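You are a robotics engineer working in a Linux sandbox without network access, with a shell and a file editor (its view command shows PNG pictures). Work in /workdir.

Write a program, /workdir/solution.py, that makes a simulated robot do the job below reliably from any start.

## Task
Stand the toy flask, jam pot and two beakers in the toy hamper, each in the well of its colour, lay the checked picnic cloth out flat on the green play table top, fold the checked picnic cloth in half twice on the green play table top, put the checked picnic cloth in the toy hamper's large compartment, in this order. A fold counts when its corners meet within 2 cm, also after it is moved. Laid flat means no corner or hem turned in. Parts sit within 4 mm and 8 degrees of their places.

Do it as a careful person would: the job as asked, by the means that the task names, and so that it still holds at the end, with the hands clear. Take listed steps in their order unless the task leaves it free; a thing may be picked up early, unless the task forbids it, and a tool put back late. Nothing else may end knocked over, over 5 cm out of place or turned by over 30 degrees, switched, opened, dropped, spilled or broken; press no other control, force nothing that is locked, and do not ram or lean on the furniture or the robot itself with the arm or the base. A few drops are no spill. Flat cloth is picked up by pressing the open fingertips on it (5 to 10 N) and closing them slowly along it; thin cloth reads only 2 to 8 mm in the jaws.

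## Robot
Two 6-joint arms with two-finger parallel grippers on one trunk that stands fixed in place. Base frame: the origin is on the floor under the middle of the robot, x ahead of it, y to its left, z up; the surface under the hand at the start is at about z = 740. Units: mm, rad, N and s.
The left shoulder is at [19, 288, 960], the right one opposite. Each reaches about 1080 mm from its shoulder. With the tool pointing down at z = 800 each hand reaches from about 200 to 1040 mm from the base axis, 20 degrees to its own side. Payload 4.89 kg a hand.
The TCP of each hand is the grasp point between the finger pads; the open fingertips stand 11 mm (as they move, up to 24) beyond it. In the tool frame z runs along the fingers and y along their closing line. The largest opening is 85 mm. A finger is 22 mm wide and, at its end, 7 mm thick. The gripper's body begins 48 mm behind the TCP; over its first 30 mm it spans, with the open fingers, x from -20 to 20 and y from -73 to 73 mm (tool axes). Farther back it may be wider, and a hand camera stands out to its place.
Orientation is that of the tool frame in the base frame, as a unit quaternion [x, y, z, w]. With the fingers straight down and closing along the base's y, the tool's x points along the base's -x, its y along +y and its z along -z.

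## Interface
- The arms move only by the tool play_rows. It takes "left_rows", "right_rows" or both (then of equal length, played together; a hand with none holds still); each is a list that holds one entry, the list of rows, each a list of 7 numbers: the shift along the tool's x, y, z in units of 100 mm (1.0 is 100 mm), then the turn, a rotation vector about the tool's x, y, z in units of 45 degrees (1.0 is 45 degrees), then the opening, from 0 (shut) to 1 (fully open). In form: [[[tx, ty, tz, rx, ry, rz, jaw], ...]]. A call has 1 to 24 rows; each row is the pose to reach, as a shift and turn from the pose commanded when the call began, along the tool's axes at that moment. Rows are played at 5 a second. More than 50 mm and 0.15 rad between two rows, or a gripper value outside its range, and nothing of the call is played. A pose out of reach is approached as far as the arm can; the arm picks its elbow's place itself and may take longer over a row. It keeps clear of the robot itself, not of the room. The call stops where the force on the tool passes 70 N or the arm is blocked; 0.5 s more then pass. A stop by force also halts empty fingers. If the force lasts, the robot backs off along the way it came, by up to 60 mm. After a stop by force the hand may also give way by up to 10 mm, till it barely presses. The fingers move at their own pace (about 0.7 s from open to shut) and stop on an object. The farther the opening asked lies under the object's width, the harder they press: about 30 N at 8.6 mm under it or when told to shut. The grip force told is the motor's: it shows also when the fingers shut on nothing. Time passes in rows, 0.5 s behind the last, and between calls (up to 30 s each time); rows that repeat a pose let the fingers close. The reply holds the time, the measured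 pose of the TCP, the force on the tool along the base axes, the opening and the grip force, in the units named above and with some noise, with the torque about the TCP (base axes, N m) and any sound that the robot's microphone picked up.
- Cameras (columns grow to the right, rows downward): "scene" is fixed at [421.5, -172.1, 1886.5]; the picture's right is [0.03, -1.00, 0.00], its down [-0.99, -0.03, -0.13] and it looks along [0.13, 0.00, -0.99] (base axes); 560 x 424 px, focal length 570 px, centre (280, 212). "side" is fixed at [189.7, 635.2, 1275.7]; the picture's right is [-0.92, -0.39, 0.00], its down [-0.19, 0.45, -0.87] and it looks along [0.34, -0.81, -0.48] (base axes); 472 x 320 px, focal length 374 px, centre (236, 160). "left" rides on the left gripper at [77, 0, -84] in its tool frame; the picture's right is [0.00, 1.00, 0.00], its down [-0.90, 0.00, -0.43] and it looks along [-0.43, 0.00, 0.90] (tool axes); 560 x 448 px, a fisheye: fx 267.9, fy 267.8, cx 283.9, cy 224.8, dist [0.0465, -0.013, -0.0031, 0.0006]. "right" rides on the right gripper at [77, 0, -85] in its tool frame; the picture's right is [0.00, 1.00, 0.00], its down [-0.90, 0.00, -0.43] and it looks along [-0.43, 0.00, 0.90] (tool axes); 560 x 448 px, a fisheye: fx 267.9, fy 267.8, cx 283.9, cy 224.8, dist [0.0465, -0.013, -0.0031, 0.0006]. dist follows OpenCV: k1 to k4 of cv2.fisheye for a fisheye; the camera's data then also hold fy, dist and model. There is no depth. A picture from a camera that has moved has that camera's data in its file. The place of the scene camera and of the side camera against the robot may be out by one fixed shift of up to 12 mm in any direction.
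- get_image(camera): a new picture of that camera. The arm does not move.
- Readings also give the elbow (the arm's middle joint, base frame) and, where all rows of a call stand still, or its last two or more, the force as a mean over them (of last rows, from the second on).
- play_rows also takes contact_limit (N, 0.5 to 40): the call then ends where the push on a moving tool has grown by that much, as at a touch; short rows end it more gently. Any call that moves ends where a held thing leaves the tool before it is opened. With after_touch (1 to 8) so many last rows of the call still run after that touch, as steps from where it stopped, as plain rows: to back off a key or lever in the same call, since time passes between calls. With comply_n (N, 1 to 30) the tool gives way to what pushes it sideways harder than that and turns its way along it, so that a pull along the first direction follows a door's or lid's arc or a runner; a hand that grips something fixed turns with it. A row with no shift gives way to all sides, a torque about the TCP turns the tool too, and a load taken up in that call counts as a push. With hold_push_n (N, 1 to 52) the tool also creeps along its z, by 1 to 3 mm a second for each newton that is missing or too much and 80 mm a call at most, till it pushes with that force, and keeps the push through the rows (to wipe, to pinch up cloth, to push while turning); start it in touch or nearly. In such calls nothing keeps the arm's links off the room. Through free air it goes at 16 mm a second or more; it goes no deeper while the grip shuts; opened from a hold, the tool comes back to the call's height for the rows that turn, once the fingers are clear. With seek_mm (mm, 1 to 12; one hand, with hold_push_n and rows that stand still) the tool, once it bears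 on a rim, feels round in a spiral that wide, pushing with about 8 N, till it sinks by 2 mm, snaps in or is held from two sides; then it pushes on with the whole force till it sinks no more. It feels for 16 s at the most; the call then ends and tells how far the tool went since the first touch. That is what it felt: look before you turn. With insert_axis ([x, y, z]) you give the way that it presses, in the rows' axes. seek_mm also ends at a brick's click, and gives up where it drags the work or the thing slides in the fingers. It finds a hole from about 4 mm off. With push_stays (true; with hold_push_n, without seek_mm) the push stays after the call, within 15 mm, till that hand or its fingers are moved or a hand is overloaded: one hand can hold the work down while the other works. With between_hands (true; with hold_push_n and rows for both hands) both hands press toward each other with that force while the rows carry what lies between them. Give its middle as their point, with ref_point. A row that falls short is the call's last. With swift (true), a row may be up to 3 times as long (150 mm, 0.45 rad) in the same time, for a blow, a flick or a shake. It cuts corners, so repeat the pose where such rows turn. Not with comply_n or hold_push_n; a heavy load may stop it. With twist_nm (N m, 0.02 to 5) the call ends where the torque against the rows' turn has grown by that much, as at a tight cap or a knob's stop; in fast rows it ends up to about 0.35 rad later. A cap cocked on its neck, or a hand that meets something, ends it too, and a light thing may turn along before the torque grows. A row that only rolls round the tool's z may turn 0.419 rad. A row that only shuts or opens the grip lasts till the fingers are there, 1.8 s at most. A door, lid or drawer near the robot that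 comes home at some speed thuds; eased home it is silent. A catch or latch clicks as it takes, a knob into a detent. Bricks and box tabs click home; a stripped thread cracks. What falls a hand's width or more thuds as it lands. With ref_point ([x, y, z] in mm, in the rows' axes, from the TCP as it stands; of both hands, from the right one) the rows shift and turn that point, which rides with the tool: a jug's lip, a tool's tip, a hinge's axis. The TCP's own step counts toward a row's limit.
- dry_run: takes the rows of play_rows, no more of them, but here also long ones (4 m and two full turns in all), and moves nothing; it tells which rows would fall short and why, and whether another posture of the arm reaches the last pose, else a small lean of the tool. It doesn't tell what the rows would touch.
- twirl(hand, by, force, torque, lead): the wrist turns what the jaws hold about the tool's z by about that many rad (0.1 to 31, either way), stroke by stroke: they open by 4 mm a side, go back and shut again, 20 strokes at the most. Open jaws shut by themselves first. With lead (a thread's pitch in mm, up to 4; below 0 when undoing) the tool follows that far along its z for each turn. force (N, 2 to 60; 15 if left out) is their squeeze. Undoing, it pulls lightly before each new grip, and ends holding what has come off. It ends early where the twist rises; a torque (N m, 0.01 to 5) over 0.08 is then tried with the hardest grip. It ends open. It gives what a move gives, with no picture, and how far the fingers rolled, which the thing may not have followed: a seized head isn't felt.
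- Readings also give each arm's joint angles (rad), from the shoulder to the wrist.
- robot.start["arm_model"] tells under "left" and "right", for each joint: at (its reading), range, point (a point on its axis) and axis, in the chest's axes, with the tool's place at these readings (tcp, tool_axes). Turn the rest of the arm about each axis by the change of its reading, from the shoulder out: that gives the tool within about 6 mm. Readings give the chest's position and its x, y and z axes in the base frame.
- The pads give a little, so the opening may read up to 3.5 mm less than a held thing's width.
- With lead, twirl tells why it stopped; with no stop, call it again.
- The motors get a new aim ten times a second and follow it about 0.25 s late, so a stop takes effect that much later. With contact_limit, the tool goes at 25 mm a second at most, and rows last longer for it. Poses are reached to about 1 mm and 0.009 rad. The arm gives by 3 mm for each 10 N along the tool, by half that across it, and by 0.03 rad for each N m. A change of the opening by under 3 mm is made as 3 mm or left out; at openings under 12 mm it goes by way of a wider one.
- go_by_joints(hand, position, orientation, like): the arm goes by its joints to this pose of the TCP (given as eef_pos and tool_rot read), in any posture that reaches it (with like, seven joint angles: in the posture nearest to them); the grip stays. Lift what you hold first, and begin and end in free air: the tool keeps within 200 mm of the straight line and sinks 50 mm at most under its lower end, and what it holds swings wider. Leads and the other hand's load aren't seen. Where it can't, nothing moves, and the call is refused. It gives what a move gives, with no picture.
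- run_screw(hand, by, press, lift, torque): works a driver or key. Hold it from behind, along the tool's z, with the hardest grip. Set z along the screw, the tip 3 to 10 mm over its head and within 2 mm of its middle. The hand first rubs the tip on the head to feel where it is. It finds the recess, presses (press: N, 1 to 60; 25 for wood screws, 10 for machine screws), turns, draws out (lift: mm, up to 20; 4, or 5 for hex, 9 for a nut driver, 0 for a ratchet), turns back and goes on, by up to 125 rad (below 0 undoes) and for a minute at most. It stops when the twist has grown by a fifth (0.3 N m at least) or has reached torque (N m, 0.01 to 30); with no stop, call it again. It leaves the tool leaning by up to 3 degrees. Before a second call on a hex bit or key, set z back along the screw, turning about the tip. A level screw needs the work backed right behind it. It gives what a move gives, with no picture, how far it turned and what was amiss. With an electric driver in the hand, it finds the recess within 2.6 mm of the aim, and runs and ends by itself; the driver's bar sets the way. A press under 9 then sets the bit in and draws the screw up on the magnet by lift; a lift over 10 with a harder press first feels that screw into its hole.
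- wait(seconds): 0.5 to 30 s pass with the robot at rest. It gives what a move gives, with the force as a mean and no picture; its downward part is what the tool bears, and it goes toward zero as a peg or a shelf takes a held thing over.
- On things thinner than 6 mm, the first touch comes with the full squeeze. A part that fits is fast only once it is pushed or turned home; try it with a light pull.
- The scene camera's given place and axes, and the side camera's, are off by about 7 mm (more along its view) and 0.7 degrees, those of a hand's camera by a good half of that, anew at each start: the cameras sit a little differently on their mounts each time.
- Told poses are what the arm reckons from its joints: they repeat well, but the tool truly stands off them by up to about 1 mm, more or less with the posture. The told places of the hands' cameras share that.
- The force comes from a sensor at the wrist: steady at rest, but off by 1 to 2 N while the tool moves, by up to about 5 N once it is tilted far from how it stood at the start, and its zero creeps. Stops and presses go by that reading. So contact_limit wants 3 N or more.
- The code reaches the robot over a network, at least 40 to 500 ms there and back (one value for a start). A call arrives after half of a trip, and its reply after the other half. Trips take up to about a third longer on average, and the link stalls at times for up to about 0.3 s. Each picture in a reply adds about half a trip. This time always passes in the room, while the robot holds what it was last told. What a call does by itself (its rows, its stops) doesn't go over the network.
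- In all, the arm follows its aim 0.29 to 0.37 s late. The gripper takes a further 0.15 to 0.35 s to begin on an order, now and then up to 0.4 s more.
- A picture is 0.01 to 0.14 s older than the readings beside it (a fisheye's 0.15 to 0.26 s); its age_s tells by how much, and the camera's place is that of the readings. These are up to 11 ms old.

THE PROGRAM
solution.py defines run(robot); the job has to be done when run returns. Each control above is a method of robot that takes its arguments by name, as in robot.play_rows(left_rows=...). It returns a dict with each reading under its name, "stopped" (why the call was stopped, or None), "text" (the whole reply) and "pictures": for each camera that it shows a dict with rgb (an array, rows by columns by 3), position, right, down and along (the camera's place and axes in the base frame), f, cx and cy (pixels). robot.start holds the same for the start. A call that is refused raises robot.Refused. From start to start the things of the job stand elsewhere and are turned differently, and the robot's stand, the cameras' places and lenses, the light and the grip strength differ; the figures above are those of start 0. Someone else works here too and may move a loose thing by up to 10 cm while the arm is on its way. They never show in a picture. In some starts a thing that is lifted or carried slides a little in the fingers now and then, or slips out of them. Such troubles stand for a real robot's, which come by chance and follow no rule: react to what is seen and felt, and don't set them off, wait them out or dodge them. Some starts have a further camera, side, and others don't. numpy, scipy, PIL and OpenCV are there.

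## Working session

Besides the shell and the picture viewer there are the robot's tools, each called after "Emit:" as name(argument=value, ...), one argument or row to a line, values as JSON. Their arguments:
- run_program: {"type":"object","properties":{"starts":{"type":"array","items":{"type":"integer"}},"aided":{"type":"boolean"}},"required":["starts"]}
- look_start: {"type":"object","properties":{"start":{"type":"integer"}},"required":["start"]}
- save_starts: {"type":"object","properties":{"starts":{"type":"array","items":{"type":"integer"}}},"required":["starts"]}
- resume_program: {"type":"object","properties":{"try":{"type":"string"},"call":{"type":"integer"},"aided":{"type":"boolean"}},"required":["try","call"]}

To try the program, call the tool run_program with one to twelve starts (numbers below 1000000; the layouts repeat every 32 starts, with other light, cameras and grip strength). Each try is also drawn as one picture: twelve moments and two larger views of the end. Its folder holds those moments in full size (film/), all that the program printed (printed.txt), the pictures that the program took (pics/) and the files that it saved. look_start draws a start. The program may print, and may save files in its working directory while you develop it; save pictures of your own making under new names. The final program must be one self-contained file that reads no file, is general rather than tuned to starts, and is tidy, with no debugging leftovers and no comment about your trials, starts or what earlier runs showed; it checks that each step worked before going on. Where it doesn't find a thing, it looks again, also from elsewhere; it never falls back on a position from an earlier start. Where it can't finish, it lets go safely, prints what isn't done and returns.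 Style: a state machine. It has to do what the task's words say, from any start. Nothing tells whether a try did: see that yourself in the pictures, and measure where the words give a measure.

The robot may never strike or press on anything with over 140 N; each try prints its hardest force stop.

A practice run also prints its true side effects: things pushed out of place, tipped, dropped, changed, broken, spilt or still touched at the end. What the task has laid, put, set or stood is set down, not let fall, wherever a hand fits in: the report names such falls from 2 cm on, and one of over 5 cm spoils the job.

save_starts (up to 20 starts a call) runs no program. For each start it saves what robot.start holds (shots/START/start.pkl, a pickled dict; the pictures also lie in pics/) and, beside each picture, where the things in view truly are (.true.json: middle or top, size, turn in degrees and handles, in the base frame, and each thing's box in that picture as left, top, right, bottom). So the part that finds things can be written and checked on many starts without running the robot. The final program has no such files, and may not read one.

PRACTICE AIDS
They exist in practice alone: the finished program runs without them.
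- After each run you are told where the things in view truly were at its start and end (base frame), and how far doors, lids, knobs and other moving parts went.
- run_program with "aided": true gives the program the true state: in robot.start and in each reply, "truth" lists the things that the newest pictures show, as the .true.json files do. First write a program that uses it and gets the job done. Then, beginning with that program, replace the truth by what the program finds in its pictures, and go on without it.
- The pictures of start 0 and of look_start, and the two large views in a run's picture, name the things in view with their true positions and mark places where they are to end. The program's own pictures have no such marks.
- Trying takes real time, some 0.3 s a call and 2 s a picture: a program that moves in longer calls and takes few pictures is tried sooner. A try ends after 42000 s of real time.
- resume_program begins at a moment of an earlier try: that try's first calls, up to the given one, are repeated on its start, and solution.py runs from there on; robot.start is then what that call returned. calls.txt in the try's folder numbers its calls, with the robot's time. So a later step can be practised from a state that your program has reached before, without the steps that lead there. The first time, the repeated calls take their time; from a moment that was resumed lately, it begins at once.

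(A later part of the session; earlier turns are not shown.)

```bash
cd /workdir && cat dev/p1_base.py
```

```text
"""Packs the toy hamper: four toys into their wells, then the picnic cloth, laid flat and folded twice.

The cloth is always handled in one way: a ridge is pinched up, lifted till the cloth hangs, and drawn down a
slope so that the cloth settles behind it. Held at two neighbouring corners it comes down flat; held on its
middle line it comes down folded in half.

Lengths are in mm and angles in rad. Hands are aimed by their tip, the point between the ends of the shut fingers.
"""
from collections import Counter, namedtuple
from enum import Enum
from functools import cached_property
from itertools import combinations, permutations, product

import cv2
import numpy as np
from scipy.optimize import least_squares
from scipy.spatial.transform import Rotation

LEFT, RIGHT = HANDS = ("left", "right")
SIDE = {LEFT: 1.0, RIGHT: -1.0}
UP = np.array([0.0, 0.0, 1.0])
LEVEL_AXES = np.eye(3)[:2]

# The robot
TIP = 24.0
FULL_OPENING = 85.0
FINGER_HALF_WIDTH = 11.0
ARM_BASE = {LEFT: np.array([60.0, 420.0, 960.0]), RIGHT: np.array([60.0, -420.0, 960.0])}
UPPER_ARM, FOREARM, WRIST_LINK, WRIST_OFFSET, WRIST_TO_TIP = 425.0, 392.0, 100.0, 134.0, 266.0
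SHORTEST_STRETCH, LONGEST_STRETCH = 200.0, 810.0
WIDEST_ROLL = 2.9
CHEST_FRONT_X = 160.0
CAMERA_MOUNT = np.array([77.0, 0.0, -84.0 - TIP])

# The table, which stands in a corner of the room
TABLE_Z = 740.0
TABLE_HALF = np.array([245.0, 405.0])
GAP_TO_BACK_WALL, GAP_TO_SIDE_WALL, GAP_TO_SILL, SILL_Z = 10.0, 30.0, -10.0, 855.0
TRAVEL_Z = TABLE_Z + 105

# The hamper, in its own frame
HAMPER_HALF = np.array([130.0, 100.0])
HAMPER_FLOOR_Z, WELL_RIM_Z, HAMPER_RIM_Z = TABLE_Z + 4, TABLE_Z + 18, TABLE_Z + 30
WELL_ROW_X, WELL_RADIUS = -97.0, 18.5
COMPARTMENT, COMPARTMENT_HALF = np.array([31.0, 0.0]), np.array([94.0, 96.0])
HAMPER_WALLS = [((x, 0), (2, 100)) for x in (-128, -65, 128)] + [((0, y), (130, 2)) for y in (-98, 98)]

# The cloth
CLOTH_SIDE, CHECK_PERIOD = 290.0, 20.0


class Trouble(Exception):
    """A step did not go as planned; the state machine looks again and goes on from what it sees."""


# ---------------------------------------------------------------------------------------- geometry

def norm(v):
    return np.sqrt(np.sum(np.square(v), axis=-1))


def unit(v):
    v = np.asarray(v, float)
    return v / np.maximum(norm(v), 1e-9)[..., None]


def at(point, z):
    """The point, or the points, put at height z."""
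    x, y = np.moveaxis(np.asarray(point, float)[..., :2], -1, 0)
    return np.stack(np.broadcast_arrays(x, y, z), axis=-1)


def heading(angle):
    return np.stack([np.cos(angle), np.sin(angle)], axis=-1)


def bearing(v):
    return np.arctan2(v[..., 1], v[..., 0])


def left_of(v):
    return np.stack([-v[..., 1], v[..., 0]], axis=-1)


def wrap(angle):
    return (angle + np.pi) % (2 * np.pi) - np.pi


def ramp(value, low, high):
    return np.clip((value - low) / (high - low), 0.0, 1.0)


def turn(vector):
    """The matrix, or the matrices, of the rotation vector."""
    vector = np.array(vector, float)
    return Rotation.from_rotvec(vector.reshape(-1, 3)).as_matrix().reshape(vector.shape + (3,))


def spaced(polygon, spacing, measured=None):
    """Points at even steps round the polygon; the steps may be measured on another picture of it."""
    measured = polygon if measured is None else measured
    lengths = np.concatenate([[0.0], np.cumsum(norm(np.roll(measured, -1, axis=0) - measured))])
    steps = np.arange(0.0, lengths[-1], spacing)
    return np.column_stack([np.interp(steps, lengths, [*column, column[0]]) for column in np.transpose(polygon)])


class Frame(namedtuple("Frame", "origin yaw")):
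    """Level axes with x along the heading yaw and y to the left of it."""

    def world(self, local):
        local, ahead = np.asarray(local, float), heading(self.yaw)
        return self.origin + local[..., :1] * ahead + local[..., 1:2] * left_of(ahead)

    def local(self, world):
        offset, ahead = np.asarray(world, float)[..., :2] - self.origin, heading(self.yaw)
        return np.stack([offset @ ahead, offset @ left_of(ahead)], axis=-1)

    def beyond(self, half, world):
        """How far the points lie outside the rectangle of that half size; below zero inside it."""
        return np.max(np.abs(self.local(world)) - half, axis=-1)


def rotated(v, angle):
    return Frame(np.zeros(2), angle).world(v)


# ---------------------------------------------------------------------------------------- the arms

class Pose:
    """A hand's pose and opening, or an array of them.

    With no lean the fingers point down and close across the heading yaw. The lean is a level vector: the way
    that the fingers are swung and the angle of that swing.
    """

    def __init__(self, tip, yaw, lean=(0.0, 0.0), opening=FULL_OPENING):
        columns = [*np.moveaxis(np.asarray(tip, float), -1, 0), yaw, *np.moveaxis(np.asarray(lean), -1, 0), opening]
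        self.numbers = np.stack(np.broadcast_arrays(*columns), axis=-1)
        self.tip, self.yaw, self.lean, self.opening = self.split(self.numbers)

    @staticmethod
    def split(numbers):
        return numbers[..., :3], numbers[..., 3], numbers[..., 4:6], numbers[..., 6]

    def __getitem__(self, index):
        return Pose(*self.split(self.numbers[index]))

    def but(self, **changes):
        return Pose(**{"tip": self.tip, "yaw": self.yaw, "lean": self.lean, "opening": self.opening, **changes})

    def shifted(self, shift):
        return self.but(tip=self.tip + shift)

    @cached_property
    def rot(self):
        ahead = heading(self.yaw)
        upright = np.stack([at(-ahead, 0.0), at(left_of(ahead), 0.0), at(0 * ahead, -1.0)], axis=-1)
        return turn(at(-left_of(self.lean), 0.0)) @ upright


PARKED = {LEFT: Pose((500, 440, 980), -0.6), RIGHT: Pose((520, -370, 1000), 0.3)}


def path_through(poses, stations, step):
    """Row by row, the poses by hand that lead straight from each station to the next."""
    rows = {hand: [] for hand in poses}
    for station in stations:
        goals = {hand: station.get(hand, pose) for hand, pose in poses.items()}
        shift, swing, lean, _ = Pose.split(np.array([goals[hand].numbers - poses[hand].numbers for hand in poses]))
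        count = int(np.ceil(max(1.0, *(norm(shift) / step), *((np.abs(swing) + norm(lean)) / 0.13))))
        for hand, goal in goals.items():
            rows[hand].append(np.linspace(poses[hand].but(opening=goal.opening).numbers, goal.numbers, count + 1)[1:])
        poses = goals
    return {hand: Pose(*Pose.split(np.vstack(rows[hand]))) for hand in poses}


class Posture:
    """Where an arm's links are when its hand has a given pose, as a chain of balls."""

    # Finger balls: distance behind the tip, offset when shut, and offset for each mm of opening
    FINGERS = ((14, 3, 0.5), (58, 22, 0.35), (87, 42, 0.12))
    RADII = np.array([13, 13, 18, 18, 23, 23, 24, 25, 40, 42, 46, 52, 50, 52, 50, 56, 48, 46, 50, 66, 66], float)
    FINGERTIPS, HAND_AND_WRIST = 2, 16

    def __init__(self, hand, pose):
        base, tip = ARM_BASE[hand], pose.tip
        across, closing, along = np.moveaxis(pose.rot, -1, 0)
        centre = tip - WRIST_TO_TIP * along
        distance = np.maximum(norm((centre - base)[..., :2]), WRIST_OFFSET + 1)
        angle = bearing(centre - base) + SIDE[hand] * np.arcsin(WRIST_OFFSET / distance)
        out, inward = at(heading(angle), 0.0), at(-SIDE[hand] * left_of(heading(angle)), 0.0)

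        def raised(line):
            return unit(UP * np.sum(line * out, axis=-1, keepdims=True) - out * line[..., 2:])

        link = raised(along)
        second = centre - WRIST_LINK * link
        first = second - WRIST_OFFSET * inward
        stretch, line = norm(first - base), unit(first - base)
        reach = np.minimum((UPPER_ARM ** 2 - FOREARM ** 2 + stretch ** 2) / (2 * stretch), UPPER_ARM)[..., None]
        elbow = base + reach * line + np.sqrt(UPPER_ARM ** 2 - reach ** 2) * raised(line)
        roll = np.arctan2(np.sum(link * closing, axis=-1), -np.sum(link * across, axis=-1))
        roll = angle - pose.yaw + wrap(roll - angle + pose.yaw)
        self.slack = np.min([stretch - SHORTEST_STRETCH, LONGEST_STRETCH - stretch, 100 * (WIDEST_ROLL - np.abs(roll)),
                             300 * (0.92 - np.abs(np.sum(along * inward, axis=-1)))], axis=0)
        self.balls = np.stack([
            *(tip - back * along + way * (shut + gain * pose.opening[..., None]) * closing
              for back, shut, gain in self.FINGERS for way in (1, -1)),
            tip + pose.rot @ CAMERA_MOUNT, tip + 50 * across - 138 * along,
            *(tip - back * along for back in (112, 160, 210)),
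            centre, (centre + second) / 2, second, (first + second) / 2, first,
            *(first + (elbow - first) * part for part in (0.25, 0.5, 0.75, 1.0)), elbow + WRIST_OFFSET * inward,
        ], axis=-2)


def gap_between(balls, others):
    """The room between two arms."""
    distances = norm(balls[..., :, None, :] - others[..., None, :, :])
    return np.min(distances - Posture.RADII[:, None] - Posture.RADII, axis=(-2, -1))


class Arms:
    """The robot's controls in terms of poses in the base frame."""

    ROWS_IN_A_CALL = 24

    def __init__(self, robot):
        self.robot = robot
        self.readings = dict(robot.start)
        self.asked = {hand: min(self.width(hand), FULL_OPENING) for hand in HANDS}
        self.mount_error = np.zeros(6)

    def rot(self, hand):
        return Rotation.from_quat(self.readings[hand + "_tool_rot"]).as_matrix()

    def tcp(self, hand):
        return np.array(self.readings[hand + "_eef_pos"], float)

    def width(self, hand):
        return float(self.readings[hand + "_width"])

    def moment_about(self, hand, point):
        """The torque on the tool about the point, in N mm."""
        force, moment = self.readings[hand + "_contact_force"], self.readings[hand + "_moment"]
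        return 1000 * np.array(moment) + np.cross(self.tcp(hand) - point, force)

    def pose(self, hand):
        rot, joints = self.rot(hand), self.readings[hand + "_joint angles"]
        lean = unit(rot[:2, 2]) * np.arccos(np.clip(-rot[2, 2], -1, 1))
        yaw, rough_yaw = bearing(-turn(at(left_of(lean), 0.0)) @ rot[:, 0]), joints[0] - joints[-1]
        return Pose(self.tcp(hand) + TIP * rot[:, 2], rough_yaw + wrap(yaw - rough_yaw), lean, self.asked[hand])

    def poses(self, hands=HANDS):
        return {hand: self.pose(hand) for hand in hands}

    def look(self, camera=RIGHT):
        picture = self.robot.get_image(camera=camera)["pictures"][camera]
        return View(picture, self.mount_error if camera == RIGHT else np.zeros(6))

    def move(self, *stations, step=42.0, hold=0, **options):
        """Goes through the stations, each a Pose by hand, and stays for so many rows; tells of a touch."""
        poses = self.poses([hand for hand in HANDS if any(hand in station for station in stations)])
        path = path_through(poses, [*stations, *[{}] * hold], step)
        for first in range(0, len(next(iter(path.values())).tip), self.ROWS_IN_A_CALL):
            if self.play({hand: rows[first:first + self.ROWS_IN_A_CALL] for hand, rows in path.items()}, options):
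                return True
        return False

    def play(self, path, options):
        try:
            reply = self.robot.play_rows(**{hand + "_rows": [self.rows(hand, path[hand])] for hand in path}, **options)
        except self.robot.Refused as refusal:
            raise Trouble(f"a move was refused: {refusal}") from refusal
        self.readings.update(reply)
        self.asked.update({hand: float(rows.opening[-1]) for hand, rows in path.items()})
        why = reply["stopped"]
        if why and "contact_limit" in options and "as was asked" in why:
            return True
        if why:
            raise Trouble(why)
        for hand, rows in path.items():
            off = norm(self.pose(hand).tip - rows.tip[-1]) + 150 * np.linalg.norm(self.rot(hand) - rows.rot[-1])
            if off > 14 and "hold_push_n" not in options:
                raise Trouble(f"the {hand} hand fell short of its pose")
        return False

    def rows(self, hand, poses):
        rot = self.rot(hand)
        shifts = (poses.tip - TIP * poses.rot[..., 2] - self.tcp(hand)) @ rot
        turns = Rotation.from_matrix(rot.T @ poses.rot).as_rotvec()
        return np.column_stack([shifts / 100, turns / (np.pi / 4), poses.opening / FULL_OPENING]).round(5).tolist()
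```

```bash
cd /workdir && cat dev/p6_job.py
```

```text
# ---------------------------------------------------------------------------------------- the job

class State(Enum):
    SURVEY = "find the table and the hamper"
    STAND_TOYS = "stand the toys in their wells"
    LAY_FLAT = "lay the cloth out flat"
    FOLD_ONCE = "fold the cloth in half"
    FOLD_TWICE = "fold the cloth in half again"
    PACK = "put the cloth in the hamper"
    CHECK = "make sure that the hamper is packed"
    DONE = "done"


class HeldToy(namedtuple("HeldToy", "toy foot axis")):
    """A toy in the right hand: its foot and its axis in the tool's axes, from the tip."""

    @classmethod
    def of(cls, sighting, pose):
        return cls(sighting.toy, (sighting.level(0) - pose.tip) @ pose.rot, sighting.axis @ pose.rot)

    def seen_from(self, pose):
        axis = pose.rot @ self.axis
        return Sighting(self.toy, pose.tip + pose.rot @ self.foot + axis * self.toy.height / 2, axis)

    def standing(self, foot, yaw):
        """The hand's pose, or poses, that hold the toy upright with its foot there."""
        pose = Pose(foot, yaw, np.arctan2(-self.axis[0], -self.axis[2]) * heading(yaw), 2 * self.toy.radius - 5)
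        return pose.shifted(-pose.rot @ self.foot)


class Job:
    """The state machine: each state's method looks, acts once and returns the next state."""

    MOST_VISITS = {State.SURVEY: 5, State.STAND_TOYS: 24, State.LAY_FLAT: 24}
    TOY_CARRY_Z = TABLE_Z + 63
    PINCH_OPENING = 46.0

    def __init__(self, robot):
        self.arms = Arms(robot)
        self.first_views = [View(picture, np.zeros(6)) for name, picture in robot.start["pictures"].items() if name != "side"]
        self.room = self.cloth = self.cloth_place = None
        self.toy_taken_at = None
        self.lead = np.pi
        self.tried, self.shares = [], []
        self.visits = Counter()

    def work(self):
        state = State.SURVEY
        while state is not State.DONE:
            self.visits[state] += 1
            if self.visits[state] > self.MOST_VISITS.get(state, 8):
                break
            print("==", state.name)  #DBG
            try:
                state = getattr(self, state.name.lower())()
            except Trouble as trouble:
                print(f"While trying to {state.value}: {trouble}")
                self.let_go()
        self.let_go()
        return state

    # ------------------------------------------------------------------------------------ moving about

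    def travel(self, goals, height=TRAVEL_Z):
        stations = self.room.way(self.arms.poses(), goals, height)
        if stations is None:
            raise Trouble("there is no free way for the hands")
        self.arms.move(*stations)

    def look_at(self, point, *viewpoint):
        self.travel({LEFT: PARKED[LEFT], RIGHT: self.room.viewpoint(point, *viewpoint)})
        return self.arms.look()

    def lift(self, hands, height, opening):
        """Opens the hands and draws them back along their fingers."""
        poses = {hand: pose.but(opening=opening) for hand, pose in self.arms.poses(hands).items()}
        self.arms.move(poses, {}, {hand: pose.shifted(-height * pose.rot[:, 2]) for hand, pose in poses.items()}, step=20)

    def let_go(self):
        """Puts down whatever the hands hold and takes them out of the way."""
        self.cloth = None
        for step in (self.put_toy_back, self.put_cloth_down, self.open_hands, lambda: self.travel(PARKED)):
            try:
                if self.room:
                    step()
            except Trouble as trouble:
                print(f"While letting go: {trouble}")

    def open_hands(self):
        shut = [hand for hand in HANDS if self.arms.asked[hand] < 40]
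        if shut:
            self.lift(shut, 20, 44.0)

    # ------------------------------------------------------------------------------------ the room

    def survey(self):
        """Finds the table and the hamper, and from the wells how the right camera sits on its mount."""
        views, self.first_views = self.first_views or [self.arms.look(name) for name in ("scene", *HANDS)], None
        table = find_table(views)
        hampers = [(view, find_hamper(view, table)) for view in views] if table else []
        hampers = [(norm(view.position - at(found.origin, TABLE_Z)), found) for view, found in hampers if found]
        if not hampers:
            self.arms.move({hand: pose.shifted((-25, 25, 25)) for hand, pose in self.arms.poses().items()})
            raise Trouble("the table and the hamper are not in sight")
        self.room = room = Room(table, min(hampers, key=lambda entry: entry[0])[1])
        sights = []
        for spot, distance, yaw in (((WELL_ROW_X, 0), 215, -0.4), ((WELL_ROW_X, 0), 215, 1.9), ((0, -60), 340, 1.57)):
            view = self.look_at(at(room.hamper.world(spot), WELL_RIM_Z), distance + 15 * (self.visits[State.SURVEY] - 1), yaw)
            room.hamper = find_hamper(view, table) or room.hamper
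            sights.append((view, room.hamper))
        self.arms.mount_error, room.hamper = calibrate(sights, room.hamper)
        KEEP.update(cal=self.arms.mount_error, hamper=tuple(room.hamper))  #DBG
        return State.STAND_TOYS

    def follow_hamper(self, view):
        """Takes over the hamper's place from a view from above; tells whether it has been moved far."""
        room = self.room
        seen = find_hamper(view, room.table)
        if seen is None:
            raise Trouble("the hamper is not in sight")
        far = norm(seen.origin - room.hamper.origin) + 100 * abs(seen.yaw - room.hamper.yaw) > 8
        if far:
            room.hamper = seen
        wells = [(find_well(view, toy, room.hamper), room.hamper.world(toy.well)) for toy in TOYS if toy not in room.stood]
        shifts = [found[:2] - expected for found, expected in wells if found is not None]
        print("hamper", seen.origin - room.hamper.origin, far, np.round(shifts, 1).tolist())  #DBG
        if shifts and norm(np.median(shifts, axis=0)) > 1.6:
            room.hamper = Frame(room.hamper.origin + np.median(shifts, axis=0), room.hamper.yaw)
        return far

    # ------------------------------------------------------------------------------------ the toys

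    def stand_toys(self):
        waiting = [toy for toy in TOYS if toy not in self.room.stood]
        if not waiting:
            return State.LAY_FLAT
        toy = min(waiting, key=lambda toy: self.visits[toy] // 4)
        self.visits[toy] += 1
        if toy not in self.room.loose:
            self.search_toy(toy)
        elif self.room.loose[toy].upright:
            self.put_in_well(self.room.loose.pop(toy))
        else:
            self.stand_up(self.room.loose.pop(toy))
        return State.STAND_TOYS

    def search_toy(self, wanted):
        """Looks from one place after another till the toy is seen, noting the other toys on the way."""
        room = self.room
        room.loose = {}
        for spot, yaw, aslant in (((20, -180), 1.57, 0.42), ((0, 0), 0.1, 0.1), ((40, -180), 0.0, 0.42), ((190, -40), 0.0, 0.3),
                                  ((-40, -420), 0.0, 0.3), ((180, -420), 0.0, 0.3), ((0, 0), 1.57, 0.42)):
            view = self.look_at(at(room.hamper.world(spot), WELL_RIM_Z), 330, yaw, aslant)
            if aslant < 0.2:
                self.follow_hamper(view)
                room.stood += [toy for toy in TOYS if toy not in room.stood and self.is_in_well(toy, view)]
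            found = [find_toy(view, toy, room.table, room.hamper) for toy in TOYS if toy not in (*room.stood, *room.loose)]
            room.loose.update({sighting.toy: sighting for sighting in found if sighting})
            if wanted in (*room.stood, *room.loose):
                return
        raise Trouble(f"the {wanted.name} is not in sight")

    def is_in_well(self, toy, view):
        expected = self.room.in_well(toy)
        seen = expected.fitted(view, LEVEL_AXES)
        print("in well", toy.name, norm(seen.middle - expected.middle).round(1), round(seen.likeness(view, view.colour(toy.colour)), 2))  #DBG
        return norm(seen.middle - expected.middle) < 5 and seen.likeness(view, view.colour(toy.colour)) > 0.6

    def toy_grip(self, sighting, feet, yaws):
        """The best pose to take the toy in, and the foot and yaw out of those given at which it can then stand."""
        room, toy = self.room, sighting.toy
        away = bearing(sighting.middle - ARM_BASE[RIGHT])
        turns = np.arange(-2.4, 2.5, 0.2) if sighting.upright else wrap(bearing(sighting.axis) - away + np.array([0, np.pi]))
        yaw, lean = (grid.ravel() for grid in np.meshgrid(away + turns, np.arange(-1.1, 1.11, 0.1)))
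        grips = Pose(sighting.level(toy.grip_at), yaw, lean[:, None] * heading(yaw), 2 * toy.radius + 18)
        grips = grips.shifted((10 if sighting.upright else 6) * grips.rot[..., 2])
        slack = np.minimum(room.slack(RIGHT, grips), room.slack(RIGHT, grips.shifted(70 * UP)))
        ideal = np.zeros(2) if sighting.upright else -np.pi / 4 * sighting.axis[:2]
        costs = 2 * norm(grips.lean - ideal) + 0.1 * np.abs(yaw - yaws[0]) - ramp(slack, 0, 15)
        for index in sorted(np.flatnonzero(slack > 0), key=costs.__getitem__)[:80]:
            ends = HeldToy.of(sighting, grips[index]).standing(feet[:, None], yaws)
            free = np.minimum(room.slack(RIGHT, ends.shifted(4 * UP)), room.slack(RIGHT, ends.shifted(60 * UP))) > 0
            if free.any():
                foot, turned = np.argwhere(free)[0]
                return grips[index], feet[foot], yaws[turned]
        raise Trouble(f"the {toy.name} can't be reached")

    def take_toy(self, sighting, feet, yaws):
        """Takes the toy, looking again from above it and once more before the jaws shut."""
        arms, toy = self.arms, sighting.toy
        for _ in range(3):
            grip, foot, yaw = self.toy_grip(sighting, feet, yaws)
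            self.travel({RIGHT: grip.shifted(UP * (toy.height - toy.grip_at + 35))})
            seen, sighting = sighting, find_toy(arms.look(), toy, self.room.table, self.room.hamper)
            if sighting is None or sighting.upright != seen.upright:
                raise Trouble(f"the {toy.name} is not where it was")
            if norm(sighting.level(0) - seen.level(0)) < 5:
                break
        grip = grip.shifted(sighting.middle - seen.middle)
        touched = arms.move({RIGHT: grip.but(tip=at(grip.tip, arms.pose(RIGHT).tip[2] - 10))}, {RIGHT: grip}, contact_limit=6)
        view = arms.look()
        seen = sighting.fitted(view, LEVEL_AXES)
        print("take", toy.name, "lean %.1f" % norm(grip.lean), seen.middle - sighting.middle, round(seen.likeness(view, view.colour(toy.colour)), 2))  #DBG
        if touched or norm(seen.middle - sighting.middle) > 4 or seen.likeness(view, view.colour(toy.colour)) < 0.5:
            raise Trouble(f"the {toy.name} is not between the jaws")
        self.toy_taken_at = grip.but(opening=2 * toy.radius - 5)
        arms.move({RIGHT: self.toy_taken_at}, hold=2)
        if abs(arms.width(RIGHT) - 2 * toy.radius) > 3.8:
            raise Trouble(f"the jaws did not shut on the {toy.name}")
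        return HeldToy.of(seen.fitted(arms.look(), LEVEL_AXES), arms.pose(RIGHT)), foot, yaw

    def after_sliding(self, held, view):
        """The held toy as it now sits in the jaws."""
        pose = self.arms.pose(RIGHT)
        seen = held.seen_from(pose).fitted(view, np.eye(3), pose.rot[:, 1])
        if seen.likeness(view, view.colour(held.toy.colour)) < 0.4:
            raise Trouble(f"the {held.toy.name} has shifted in the jaws")
        now = HeldToy.of(seen, pose)
        print("slid", now.foot - held.foot, (now.axis - held.axis)[0] * 57 // 1)  #DBG
        return now if norm((now.foot - held.foot) / (2.0, 2.0, 3.0)) > 1 else held

    def put_in_well(self, sighting):
        arms, room, toy = self.arms, self.room, sighting.toy
        yaws = room.hamper.yaw + np.array([1.57, 1.3, 1.85, -1.57])
        held, _, yaw = self.take_toy(sighting, room.in_well(toy).level(0)[None], yaws)
        for _ in range(3):
            beside = held.standing(at(room.hamper.world(toy.well + (48, 0)), self.TOY_CARRY_Z), yaw)
            self.travel({RIGHT: room.reaching(RIGHT, beside)}, beside.tip[2])
            view = arms.look()
            if not self.follow_hamper(view):
                break
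        held = self.after_sliding(held, view)
        aim = room.hamper.world(toy.well)
        above = [{RIGHT: held.standing(at(aim, self.TOY_CARRY_Z), yaw)}]
        for _ in range(6):
            arms.move(*above, {RIGHT: held.standing(at(aim, WELL_RIM_Z + 8), yaw)}, step=25, hold=1)
            free = arms.moment_about(RIGHT, held.seen_from(arms.pose(RIGHT)).level(0))
            arms.move({RIGHT: held.standing(at(aim, HAMPER_FLOOR_Z - 6), yaw)}, step=5, contact_limit=4)
            foot = held.seen_from(arms.pose(RIGHT)).level(0)
            print("set", toy.name, foot - at(aim, HAMPER_FLOOR_Z))  #DBG
            if foot[2] < HAMPER_FLOOR_Z + 7:
                break
            # It stands on the rim: the torque tells on which side.
            arms.move(arms.poses([RIGHT]), hold=4, hold_push_n=6)
            print("rim", left_of(arms.moment_about(RIGHT, foot) - free), arms.readings["right_contact_force"])  #DBG
            aim = aim - 1.4 * unit(left_of(arms.moment_about(RIGHT, foot) - free))
            above = [{RIGHT: arms.pose(RIGHT).shifted(8 * UP)}]
        else:
            raise Trouble(f"the {toy.name} does not go into its well")
        self.release_toy()
        if self.is_in_well(toy, arms.look()):
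            room.stood.append(toy)

    def stand_up(self, sighting):
        """Takes a toy that has fallen over and stands it on a bare part of the table."""
        room = self.room
        view = self.look_at(sighting.middle, 260)
        sighting = find_toy(view, sighting.toy, room.table, room.hamper)
        if sighting is None or sighting.upright:
            return
        grid = Map(room.table, TABLE_HALF - 20, 5.0)
        bare = np.pad(view.sample([view.green], grid.points)[0] > 0.5, 1).astype(np.uint8)
        spots = grid.points[::5, ::5][cv2.distanceTransform(bare, cv2.DIST_L2, 3)[1:-1:5, 1:-1:5] * grid.pitch > 45]
        spots = spots[np.argsort(norm(spots - sighting.middle))[:12]]
        held, foot, yaw = self.take_toy(sighting, spots, np.array([0.0, 0.6, -0.6, 1.2, -1.2, 1.8, -1.8, 2.4, -2.4]))
        self.travel({RIGHT: held.standing(foot + 25 * UP, yaw)}, TRAVEL_Z + 15)
        self.toy_taken_at = self.after_sliding(held, self.arms.look()).standing(foot, yaw)
        self.put_toy_back()

    def put_toy_back(self):
        place, self.toy_taken_at = self.toy_taken_at, None
        if place and self.arms.width(RIGHT) > place.opening + 1:
            if norm((self.arms.pose(RIGHT).tip - place.tip)[:2]) > 15:
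                self.travel({RIGHT: place.shifted(20 * UP)}, TRAVEL_Z + 15)
            self.arms.move({RIGHT: place.shifted(6 * UP)}, {RIGHT: place.shifted(-8 * UP)}, step=5, contact_limit=4)
< truncated lines 278-283 >
...: pose.shifted(60 * UP)}, step=25)

    # ------------------------------------------------------------------------------------ handling the cloth

    def see_cloth(self, distance=440):
        """The cloth as it lies now, seen whole from above."""
        room = self.room
        spots = [room.table.world(spot) for spot in ((-40, -150), (0, 130), (100, -250), (-150, -250), (150, 200))]
        for spot in spots if self.cloth is None else ():
            for _ in range(3):
                view = self.look_at(at(spot if self.cloth_place is None else self.cloth_place, TABLE_Z), distance)
                cloth = Cloth(view, room.table, room.hamper)
                self.cloth_place = cloth.centre if cloth.seen else None
                print("SEE", TS(), *(("share %.2f" % cloth.share, cloth.whole, cloth.sides.round(), "unev %.1f" % cloth.unevenness) if cloth.seen else ()))  #DBG
                if not cloth.seen or cloth.whole:
                    break
                distance += 40
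            if cloth.seen:
                self.cloth = cloth
                break
        if self.cloth is None:
            raise Trouble("the cloth is not in sight")
        return self.cloth

    def holding(self):
        return [hand for hand in HANDS if self.arms.asked[hand] == 0 and self.arms.width(hand) > 0.4]

    def pinch(self, grips, push=6):
        """Presses the open fingertips on the cloth and shuts them slowly, so that a ridge rises between them."""
        arms, cloth, self.cloth = self.arms, self.cloth, None
        poses = {hand: grip.pose for hand, grip in grips.items()}
        self.travel(poses)
        if cloth.unevenness < 12 and cloth.has_moved(arms.look()):
            raise Trouble("the cloth has been moved")
        for extra in (0, 8):
            opening = max(pose.opening for pose in poses.values()) + extra
            if extra:
                arms.move(*({hand: pose.but(opening=opening).shifted(rise * UP) for hand, pose in poses.items()}
                            for rise in (10, 10, 0)))
            openings = [opening] * 4 + list(np.arange(opening - 6, 11, -6)) + [0.0] * 3
            now = arms.poses(poses)
            arms.move(*({hand: now[hand].but(opening=jaw) for hand in now} for jaw in openings), hold_push_n=push + extra / 4)
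            print("pinched", [(hand[0], arms.width(hand), round(arms.pose(hand).tip[2] - 740, 1), round(float(norm(poses[hand].lean)), 1), round(grips[hand].cost, 1)) for hand in poses])  #DBG
            poses = {hand: pose for hand, pose in poses.items() if hand not in self.holding()}
            if not poses:
                return
        raise Trouble("the pinch missed the cloth")

    def carry(self, stations, step):
        self.arms.move(*stations, step=step, hold=1)
        if len(self.holding()) < len(stations[0]):
            raise Trouble("the cloth has slipped out of the jaws")

    def smooth_out(self, outward, stroke):
        """Opens the jaws while they press on the cloth, which spreads the ridge; the hands give way outward."""
        poses = self.arms.poses(outward)
        openings = np.array([0, 0, 0, 14, 21, 28, 35, 42, 48, 48])
        self.arms.move(*({hand: pose.but(opening=jaw).shifted(at(stroke * jaw / openings[-1] * heading(outward[hand]), 0))
                          for hand, pose in poses.items()} for jaw in openings), hold_push_n=4)
        self.lift(outward, 40, openings[-1])

    def lay(self, plan):
        self.lead = plan.goal.yaw
        self.arms.move(*plan.lay[:-1], step=30)
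        self.arms.move(plan.lay[-1], step=8)
        SNAP(self, "laid")  #DBG
        self.smooth_out({hand: grip.outward + plan.swing for hand, grip in plan.grips.items()}, 22)

    def lay_by_one_hand(self, hand):
        pose = self.arms.pose(hand)
        outward = min(pose.yaw + np.array([-0.5, 0.5]) * np.pi, key=lambda angle: abs(wrap(angle - self.lead)))
        start = Frame(pose.tip[:2] + 30 * heading(self.lead), self.lead)
        plan = self.room.plan_on_table([{hand: Grip(pose, outward, 0.0)}], start, CORNER_HOLD)
        if plan is None:
            raise Trouble("there is no room to lay the cloth")
        self.carry(plan.carry, 38)
        self.lay(plan)

    def put_cloth_down(self):
        """Lays down cloth that hangs from a hand; the other hand lets go of it first."""
        hands = [hand for hand in self.holding() if self.arms.pose(hand).tip[2] > HAMPER_RIM_Z]
        if hands:
            other = LEFT if hands[-1] == RIGHT else RIGHT
            self.lift([other], 20, 44.0)
            self.travel({other: PARKED[other]})
            self.lay_by_one_hand(hands[-1])

    # ------------------------------------------------------------------------------------ laying it flat

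    def lay_flat(self):
        cloth = self.see_cloth()
        if self.is_flat(cloth):
            self.shares = []
            return State.FOLD_ONCE
        self.shares.append(cloth.share)
        stuck = len(self.shares) > 3 and max(self.shares[-3:]) < min(self.shares[-4] + 0.05, 0.85)
        best = (-np.inf,)
        for promise, corners in sorted(self.choices(cloth, stuck), key=lambda choice: -choice[0]):
            if promise > best[0]:
                for plan in self.spreading_plans(cloth, corners):
                    best = max(best, (promise - 0.25 * plan.cost, plan, corners), key=lambda entry: entry[0])
        if len(best) == 1:
            raise Trouble("no corner of the cloth can be reached")
        _, plan, corners = best
        print("CHOSE", [(TID(k.point), int(np.degrees(k.angle)), round(k.sureness, 1)) for k in corners], "d %d" % norm(corners[0].point - corners[-1].point), "merit %.1f cost %.1f swing %.1f lead %d" % (best[0], plan.cost, plan.swing, np.degrees(plan.goal.yaw)), "out", [int(np.degrees(wrap(g.outward + plan.swing - plan.goal.yaw))) for g in plan.grips.values()], "of", [(TID(k.point), round(k.sureness, 1)) for k in cloth.corners if k.sureness > .2 or TID(k.point) != "-"])  #DBG
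        self.tried += [corner.point for corner in corners]
        self.lead = plan.goal.yaw - plan.swing
        self.pinch(plan.grips)
        self.carry(plan.carry, 38)
        self.tried, self.lead = [], plan.goal.yaw
        if len(corners) == 1:
            self.shares = []
            self.lay(plan)
        else:
            self.stretch_and_lay(plan, corners)
        return State.LAY_FLAT

    @staticmethod
    def is_flat(cloth):
        return cloth.unevenness < 9 and np.all(np.abs(cloth.sides - CLOTH_SIDE) < 11)

    def choices(self, cloth, stuck):
        """Corners to take, singly or in pairs, each with how much it promises."""
        def sureness(corner):
            return corner.sureness - 0.3 * sum(norm(corner.point - point) < 15 for point in self.tried)

        for corner in cloth.corners:
            yield 0.8 * sureness(corner) + norm(corner.point - cloth.centre) / 1000, (corner,)
        for pair in () if stuck else combinations(cloth.corners, 2):
            other, surer = sorted(pair, key=sureness)
            span = norm(surer.point - other.point) / CLOTH_SIDE
            if 0.5 < span < 1.07 and sureness(other) > 0.4:
                yield 1.2 + sureness(surer) * sureness(other) * (1 + ramp(span, 0.6, 0.95)), (surer, other)
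            elif 0.8 < span < 1.22 and sureness(surer) > 0.5:
                yield 1.5 * sureness(surer) + 0.5 * sureness(other) + 0.3 - abs(span - 1), (surer, other)

    def spreading_plans(self, cloth, corners):
        room, origin = self.room, np.mean([corner.point for corner in corners], axis=0)
        if len(corners) == 1:
            start, hold = Frame(origin, bearing(-corners[0].sides.sum(axis=0))), CORNER_HOLD
        else:
            line = corners[0].point - corners[1].point
            start = Frame(origin, bearing(left_of(line) * (1 if left_of(line) @ (origin - cloth.centre) > 0 else -1)))
            span = max(norm(line), CLOTH_SIDE)
            hold = hem_hold(span, span - norm(line), start.local(corners[0].point)[1])
        for order in permutations(corners):
            sites = {hand: corner_sites(cloth, corner, room.hamper, start.yaw) for hand, corner in zip((RIGHT, LEFT), order)}
            plan = room.plan_on_table(room.grips(sites, self.PINCH_OPENING), start, hold)
            if plan:
                yield plan

    def stretch_and_lay(self, plan, corners):
        """Draws the hands apart till the held edge is taut, which tells its length, and lays the cloth."""
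        arms, room, poses = self.arms, self.room, self.arms.poses()
        line = poses[LEFT].tip - poses[RIGHT].tip
        for span, left_part in product(CLOTH_SIDE * np.array([1.16, 1.05, 0.95]), (0.5, 0.2, 0.8)):
            wider = unit(line) * max(span - norm(line), 0)
            apart = {hand: room.reaching(hand, poses[hand].shifted(wider * part))
                     for hand, part in zip(HANDS, (left_part, left_part - 1))}
            if room.is_clear(poses, [apart]):
                break
        else:
            raise Trouble("there is no room to stretch the cloth")
        arms.move({hand: pose.shifted(-SIDE[hand] * 8 * unit(line)) for hand, pose in poses.items()})
        taut = arms.move(apart, step=4, contact_limit=3.5)
        poses = arms.poses()
        line, middle = poses[LEFT].tip - poses[RIGHT].tip, (poses[LEFT].tip + poses[RIGHT].tip) / 2
        print("stretched", taut, int(norm(line)), int(span), [arms.width(hand) for hand in HANDS]); SNAP(self, "taut")  #DBG
        if len(self.holding()) < 2 or not taut and norm(line) > 1.1 * CLOTH_SIDE:
            self.put_cloth_down()
            return
        arms.move({hand: pose.shifted(-SIDE[hand] * 4 * unit(line)) for hand, pose in poses.items()})
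        grips = {hand: Grip(arms.pose(hand), grip.outward + plan.swing, 0.0) for hand, grip in plan.grips.items()}
        start = Frame(middle[:2] + 27 * heading(plan.goal.yaw), plan.goal.yaw)
        surer_side = left_of(heading(plan.goal.yaw - plan.swing)) @ (corners[0].point - corners[1].point)
        hold = hem_hold(norm(line) + 20, 0.0, surer_side)._replace(lead=plan.goal.yaw - room.table.yaw)
        plan = room.plan_on_table([grips], start, hold)
        if plan is None:
            raise Trouble("there is no room to lay the cloth")
        self.carry(plan.carry, 30)
        self.lay(plan)

    # ------------------------------------------------------------------------------------ folding and packing

    def fold_once(self):
        cloth = self.see_cloth()
        if not self.is_flat(cloth):
            return State.LAY_FLAT
        self.fold(cloth, (0, 1), 48.0)
        return State.FOLD_TWICE

    def fold_twice(self):
        cloth = self.see_cloth(360)
        long = int(cloth.sides.argmax()) % 2
        if not self.is_folded(cloth, np.roll([1.0, 0.5, 1.0, 0.5], long)):
            return State.LAY_FLAT
        self.fold(cloth, (long,), 54.0)
        return State.PACK

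    @staticmethod
    def is_folded(cloth, parts):
        """Layers that lie askew on each other make the outline larger than that part of the cloth's sides."""
        excess = cloth.sides / parts - CLOTH_SIDE
        return cloth.unevenness < 14 and excess.max() < 24 and excess.min() > -28

    def fold(self, cloth, sides, opening):
        """Lifts the cloth by the middles of two facing sides, so that its halves hang together, and lays it."""
        room, plans = self.room, []
        middles = (cloth.box + np.roll(cloth.box, -1, axis=0)) / 2
        for side, flip, way in product(sides, (0, 2), (1, -1)):
            left, right = middles[side - flip], middles[side + flip - 2]
            start = Frame((left + right) / 2, bearing(way * left_of(left - right)))
            sites = {hand: [Site(at(point - SIDE[hand] * 13 * unit(left - right), TABLE_Z + 6), start.yaw, 0.0)]
                     for hand, point in zip(HANDS, (left, right))}
            plans.append(room.plan_on_table(room.grips(sites, opening), start, fold_hold(norm(left - right))))
        plan = self.cheapest(plans)
        self.pinch(plan.grips)
        self.carry(plan.carry, 22)
        SNAP(self, "hung")  #DBG
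        self.arms.move(*plan.lay, step=18)
        self.lift(HANDS, 35, 30.0)

    def cheapest(self, plans):
        plan = min(filter(None, plans), key=lambda plan: plan.cost, default=None)
        if plan is None:
            raise Trouble("the cloth is out of the hands' reach")
        print("plan cost %.1f swing %.1f lead %d" % (plan.cost, plan.swing, np.degrees(plan.goal.yaw)), plan.goal.origin, "yaws", [round(float(g.pose.yaw), 1) for g in plan.grips.values()], "end leans", [round(float(norm(p.lean)), 1) for p in plan.lay[-1].values()])  #DBG
        self.cloth_place, self.lead = plan.goal.world((-CLOTH_SIDE / 4, 0)), plan.goal.yaw
        return plan

    def pack(self):
        """Lifts the folded cloth by a ridge next to its last fold and lays it in the large compartment."""
        room, lead = self.room, self.lead
        self.see_hamper()
        cloth = self.see_cloth(300)
        if not self.is_folded(cloth, 0.5):
            return State.LAY_FLAT
        ends = cloth.box[np.argsort(cloth.box @ heading(lead))[2:]]
        across = left_of(ends[0] - ends[1])
        start = Frame(ends.mean(axis=0), bearing(across * np.sign(across @ heading(lead))))
        places = [(0.3 * abs(swing), Frame(room.hamper.world(COMPARTMENT - 60 * heading(swing)), room.hamper.yaw + np.pi + swing))
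                  for swing in np.pi / 2 * np.arange(-1, 3)]
        plans = []
        for left, right in permutations(ends):
            sites = {hand: [Site(at(point - SIDE[hand] * 12 * unit(left - right) - 31 * heading(start.yaw), TABLE_Z + 10),
                                 start.yaw, 0.0)] for hand, point in zip(HANDS, (left, right))}
            plans.append(room.plan(room.grips(sites, 50.0), start, places, PACK_SLOPE))
        plan = self.cheapest(plans)
        self.lead = lead
        self.pinch(plan.grips, 9)
        self.carry(plan.carry, 22)
        SNAP(self, "hung")  #DBG
        self.arms.move(*plan.lay, step=18)
        SNAP(self, "laid")  #DBG
        self.smooth_out(dict.fromkeys(HANDS, plan.goal.yaw), 0)
        return State.CHECK

    def see_hamper(self):
        for _ in range(3):
            view = self.look_at(at(self.room.hamper.origin, HAMPER_FLOOR_Z), 300)
            if not self.follow_hamper(view):
                break
        return view

    def check(self):
        room, view = self.room, self.see_hamper()
        room.stood = [toy for toy in TOYS if self.is_in_well(toy, view)]
        cloth = Cloth(view, room.table, room.hamper, HAMPER_FLOOR_Z + 6)
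        print("END", TS(), *(("share %.2f" % cloth.share, cloth.sides.round(), "unev %.1f" % cloth.unevenness) if cloth.seen else ()))  #DBG
        return State.DONE


def run(robot):
    state = Job(robot).work()
    steps = list(State)
    if state is not State.DONE:
        print("Not done: " + "; ".join(step.value for step in steps[steps.index(state):-1]) + ".")
```

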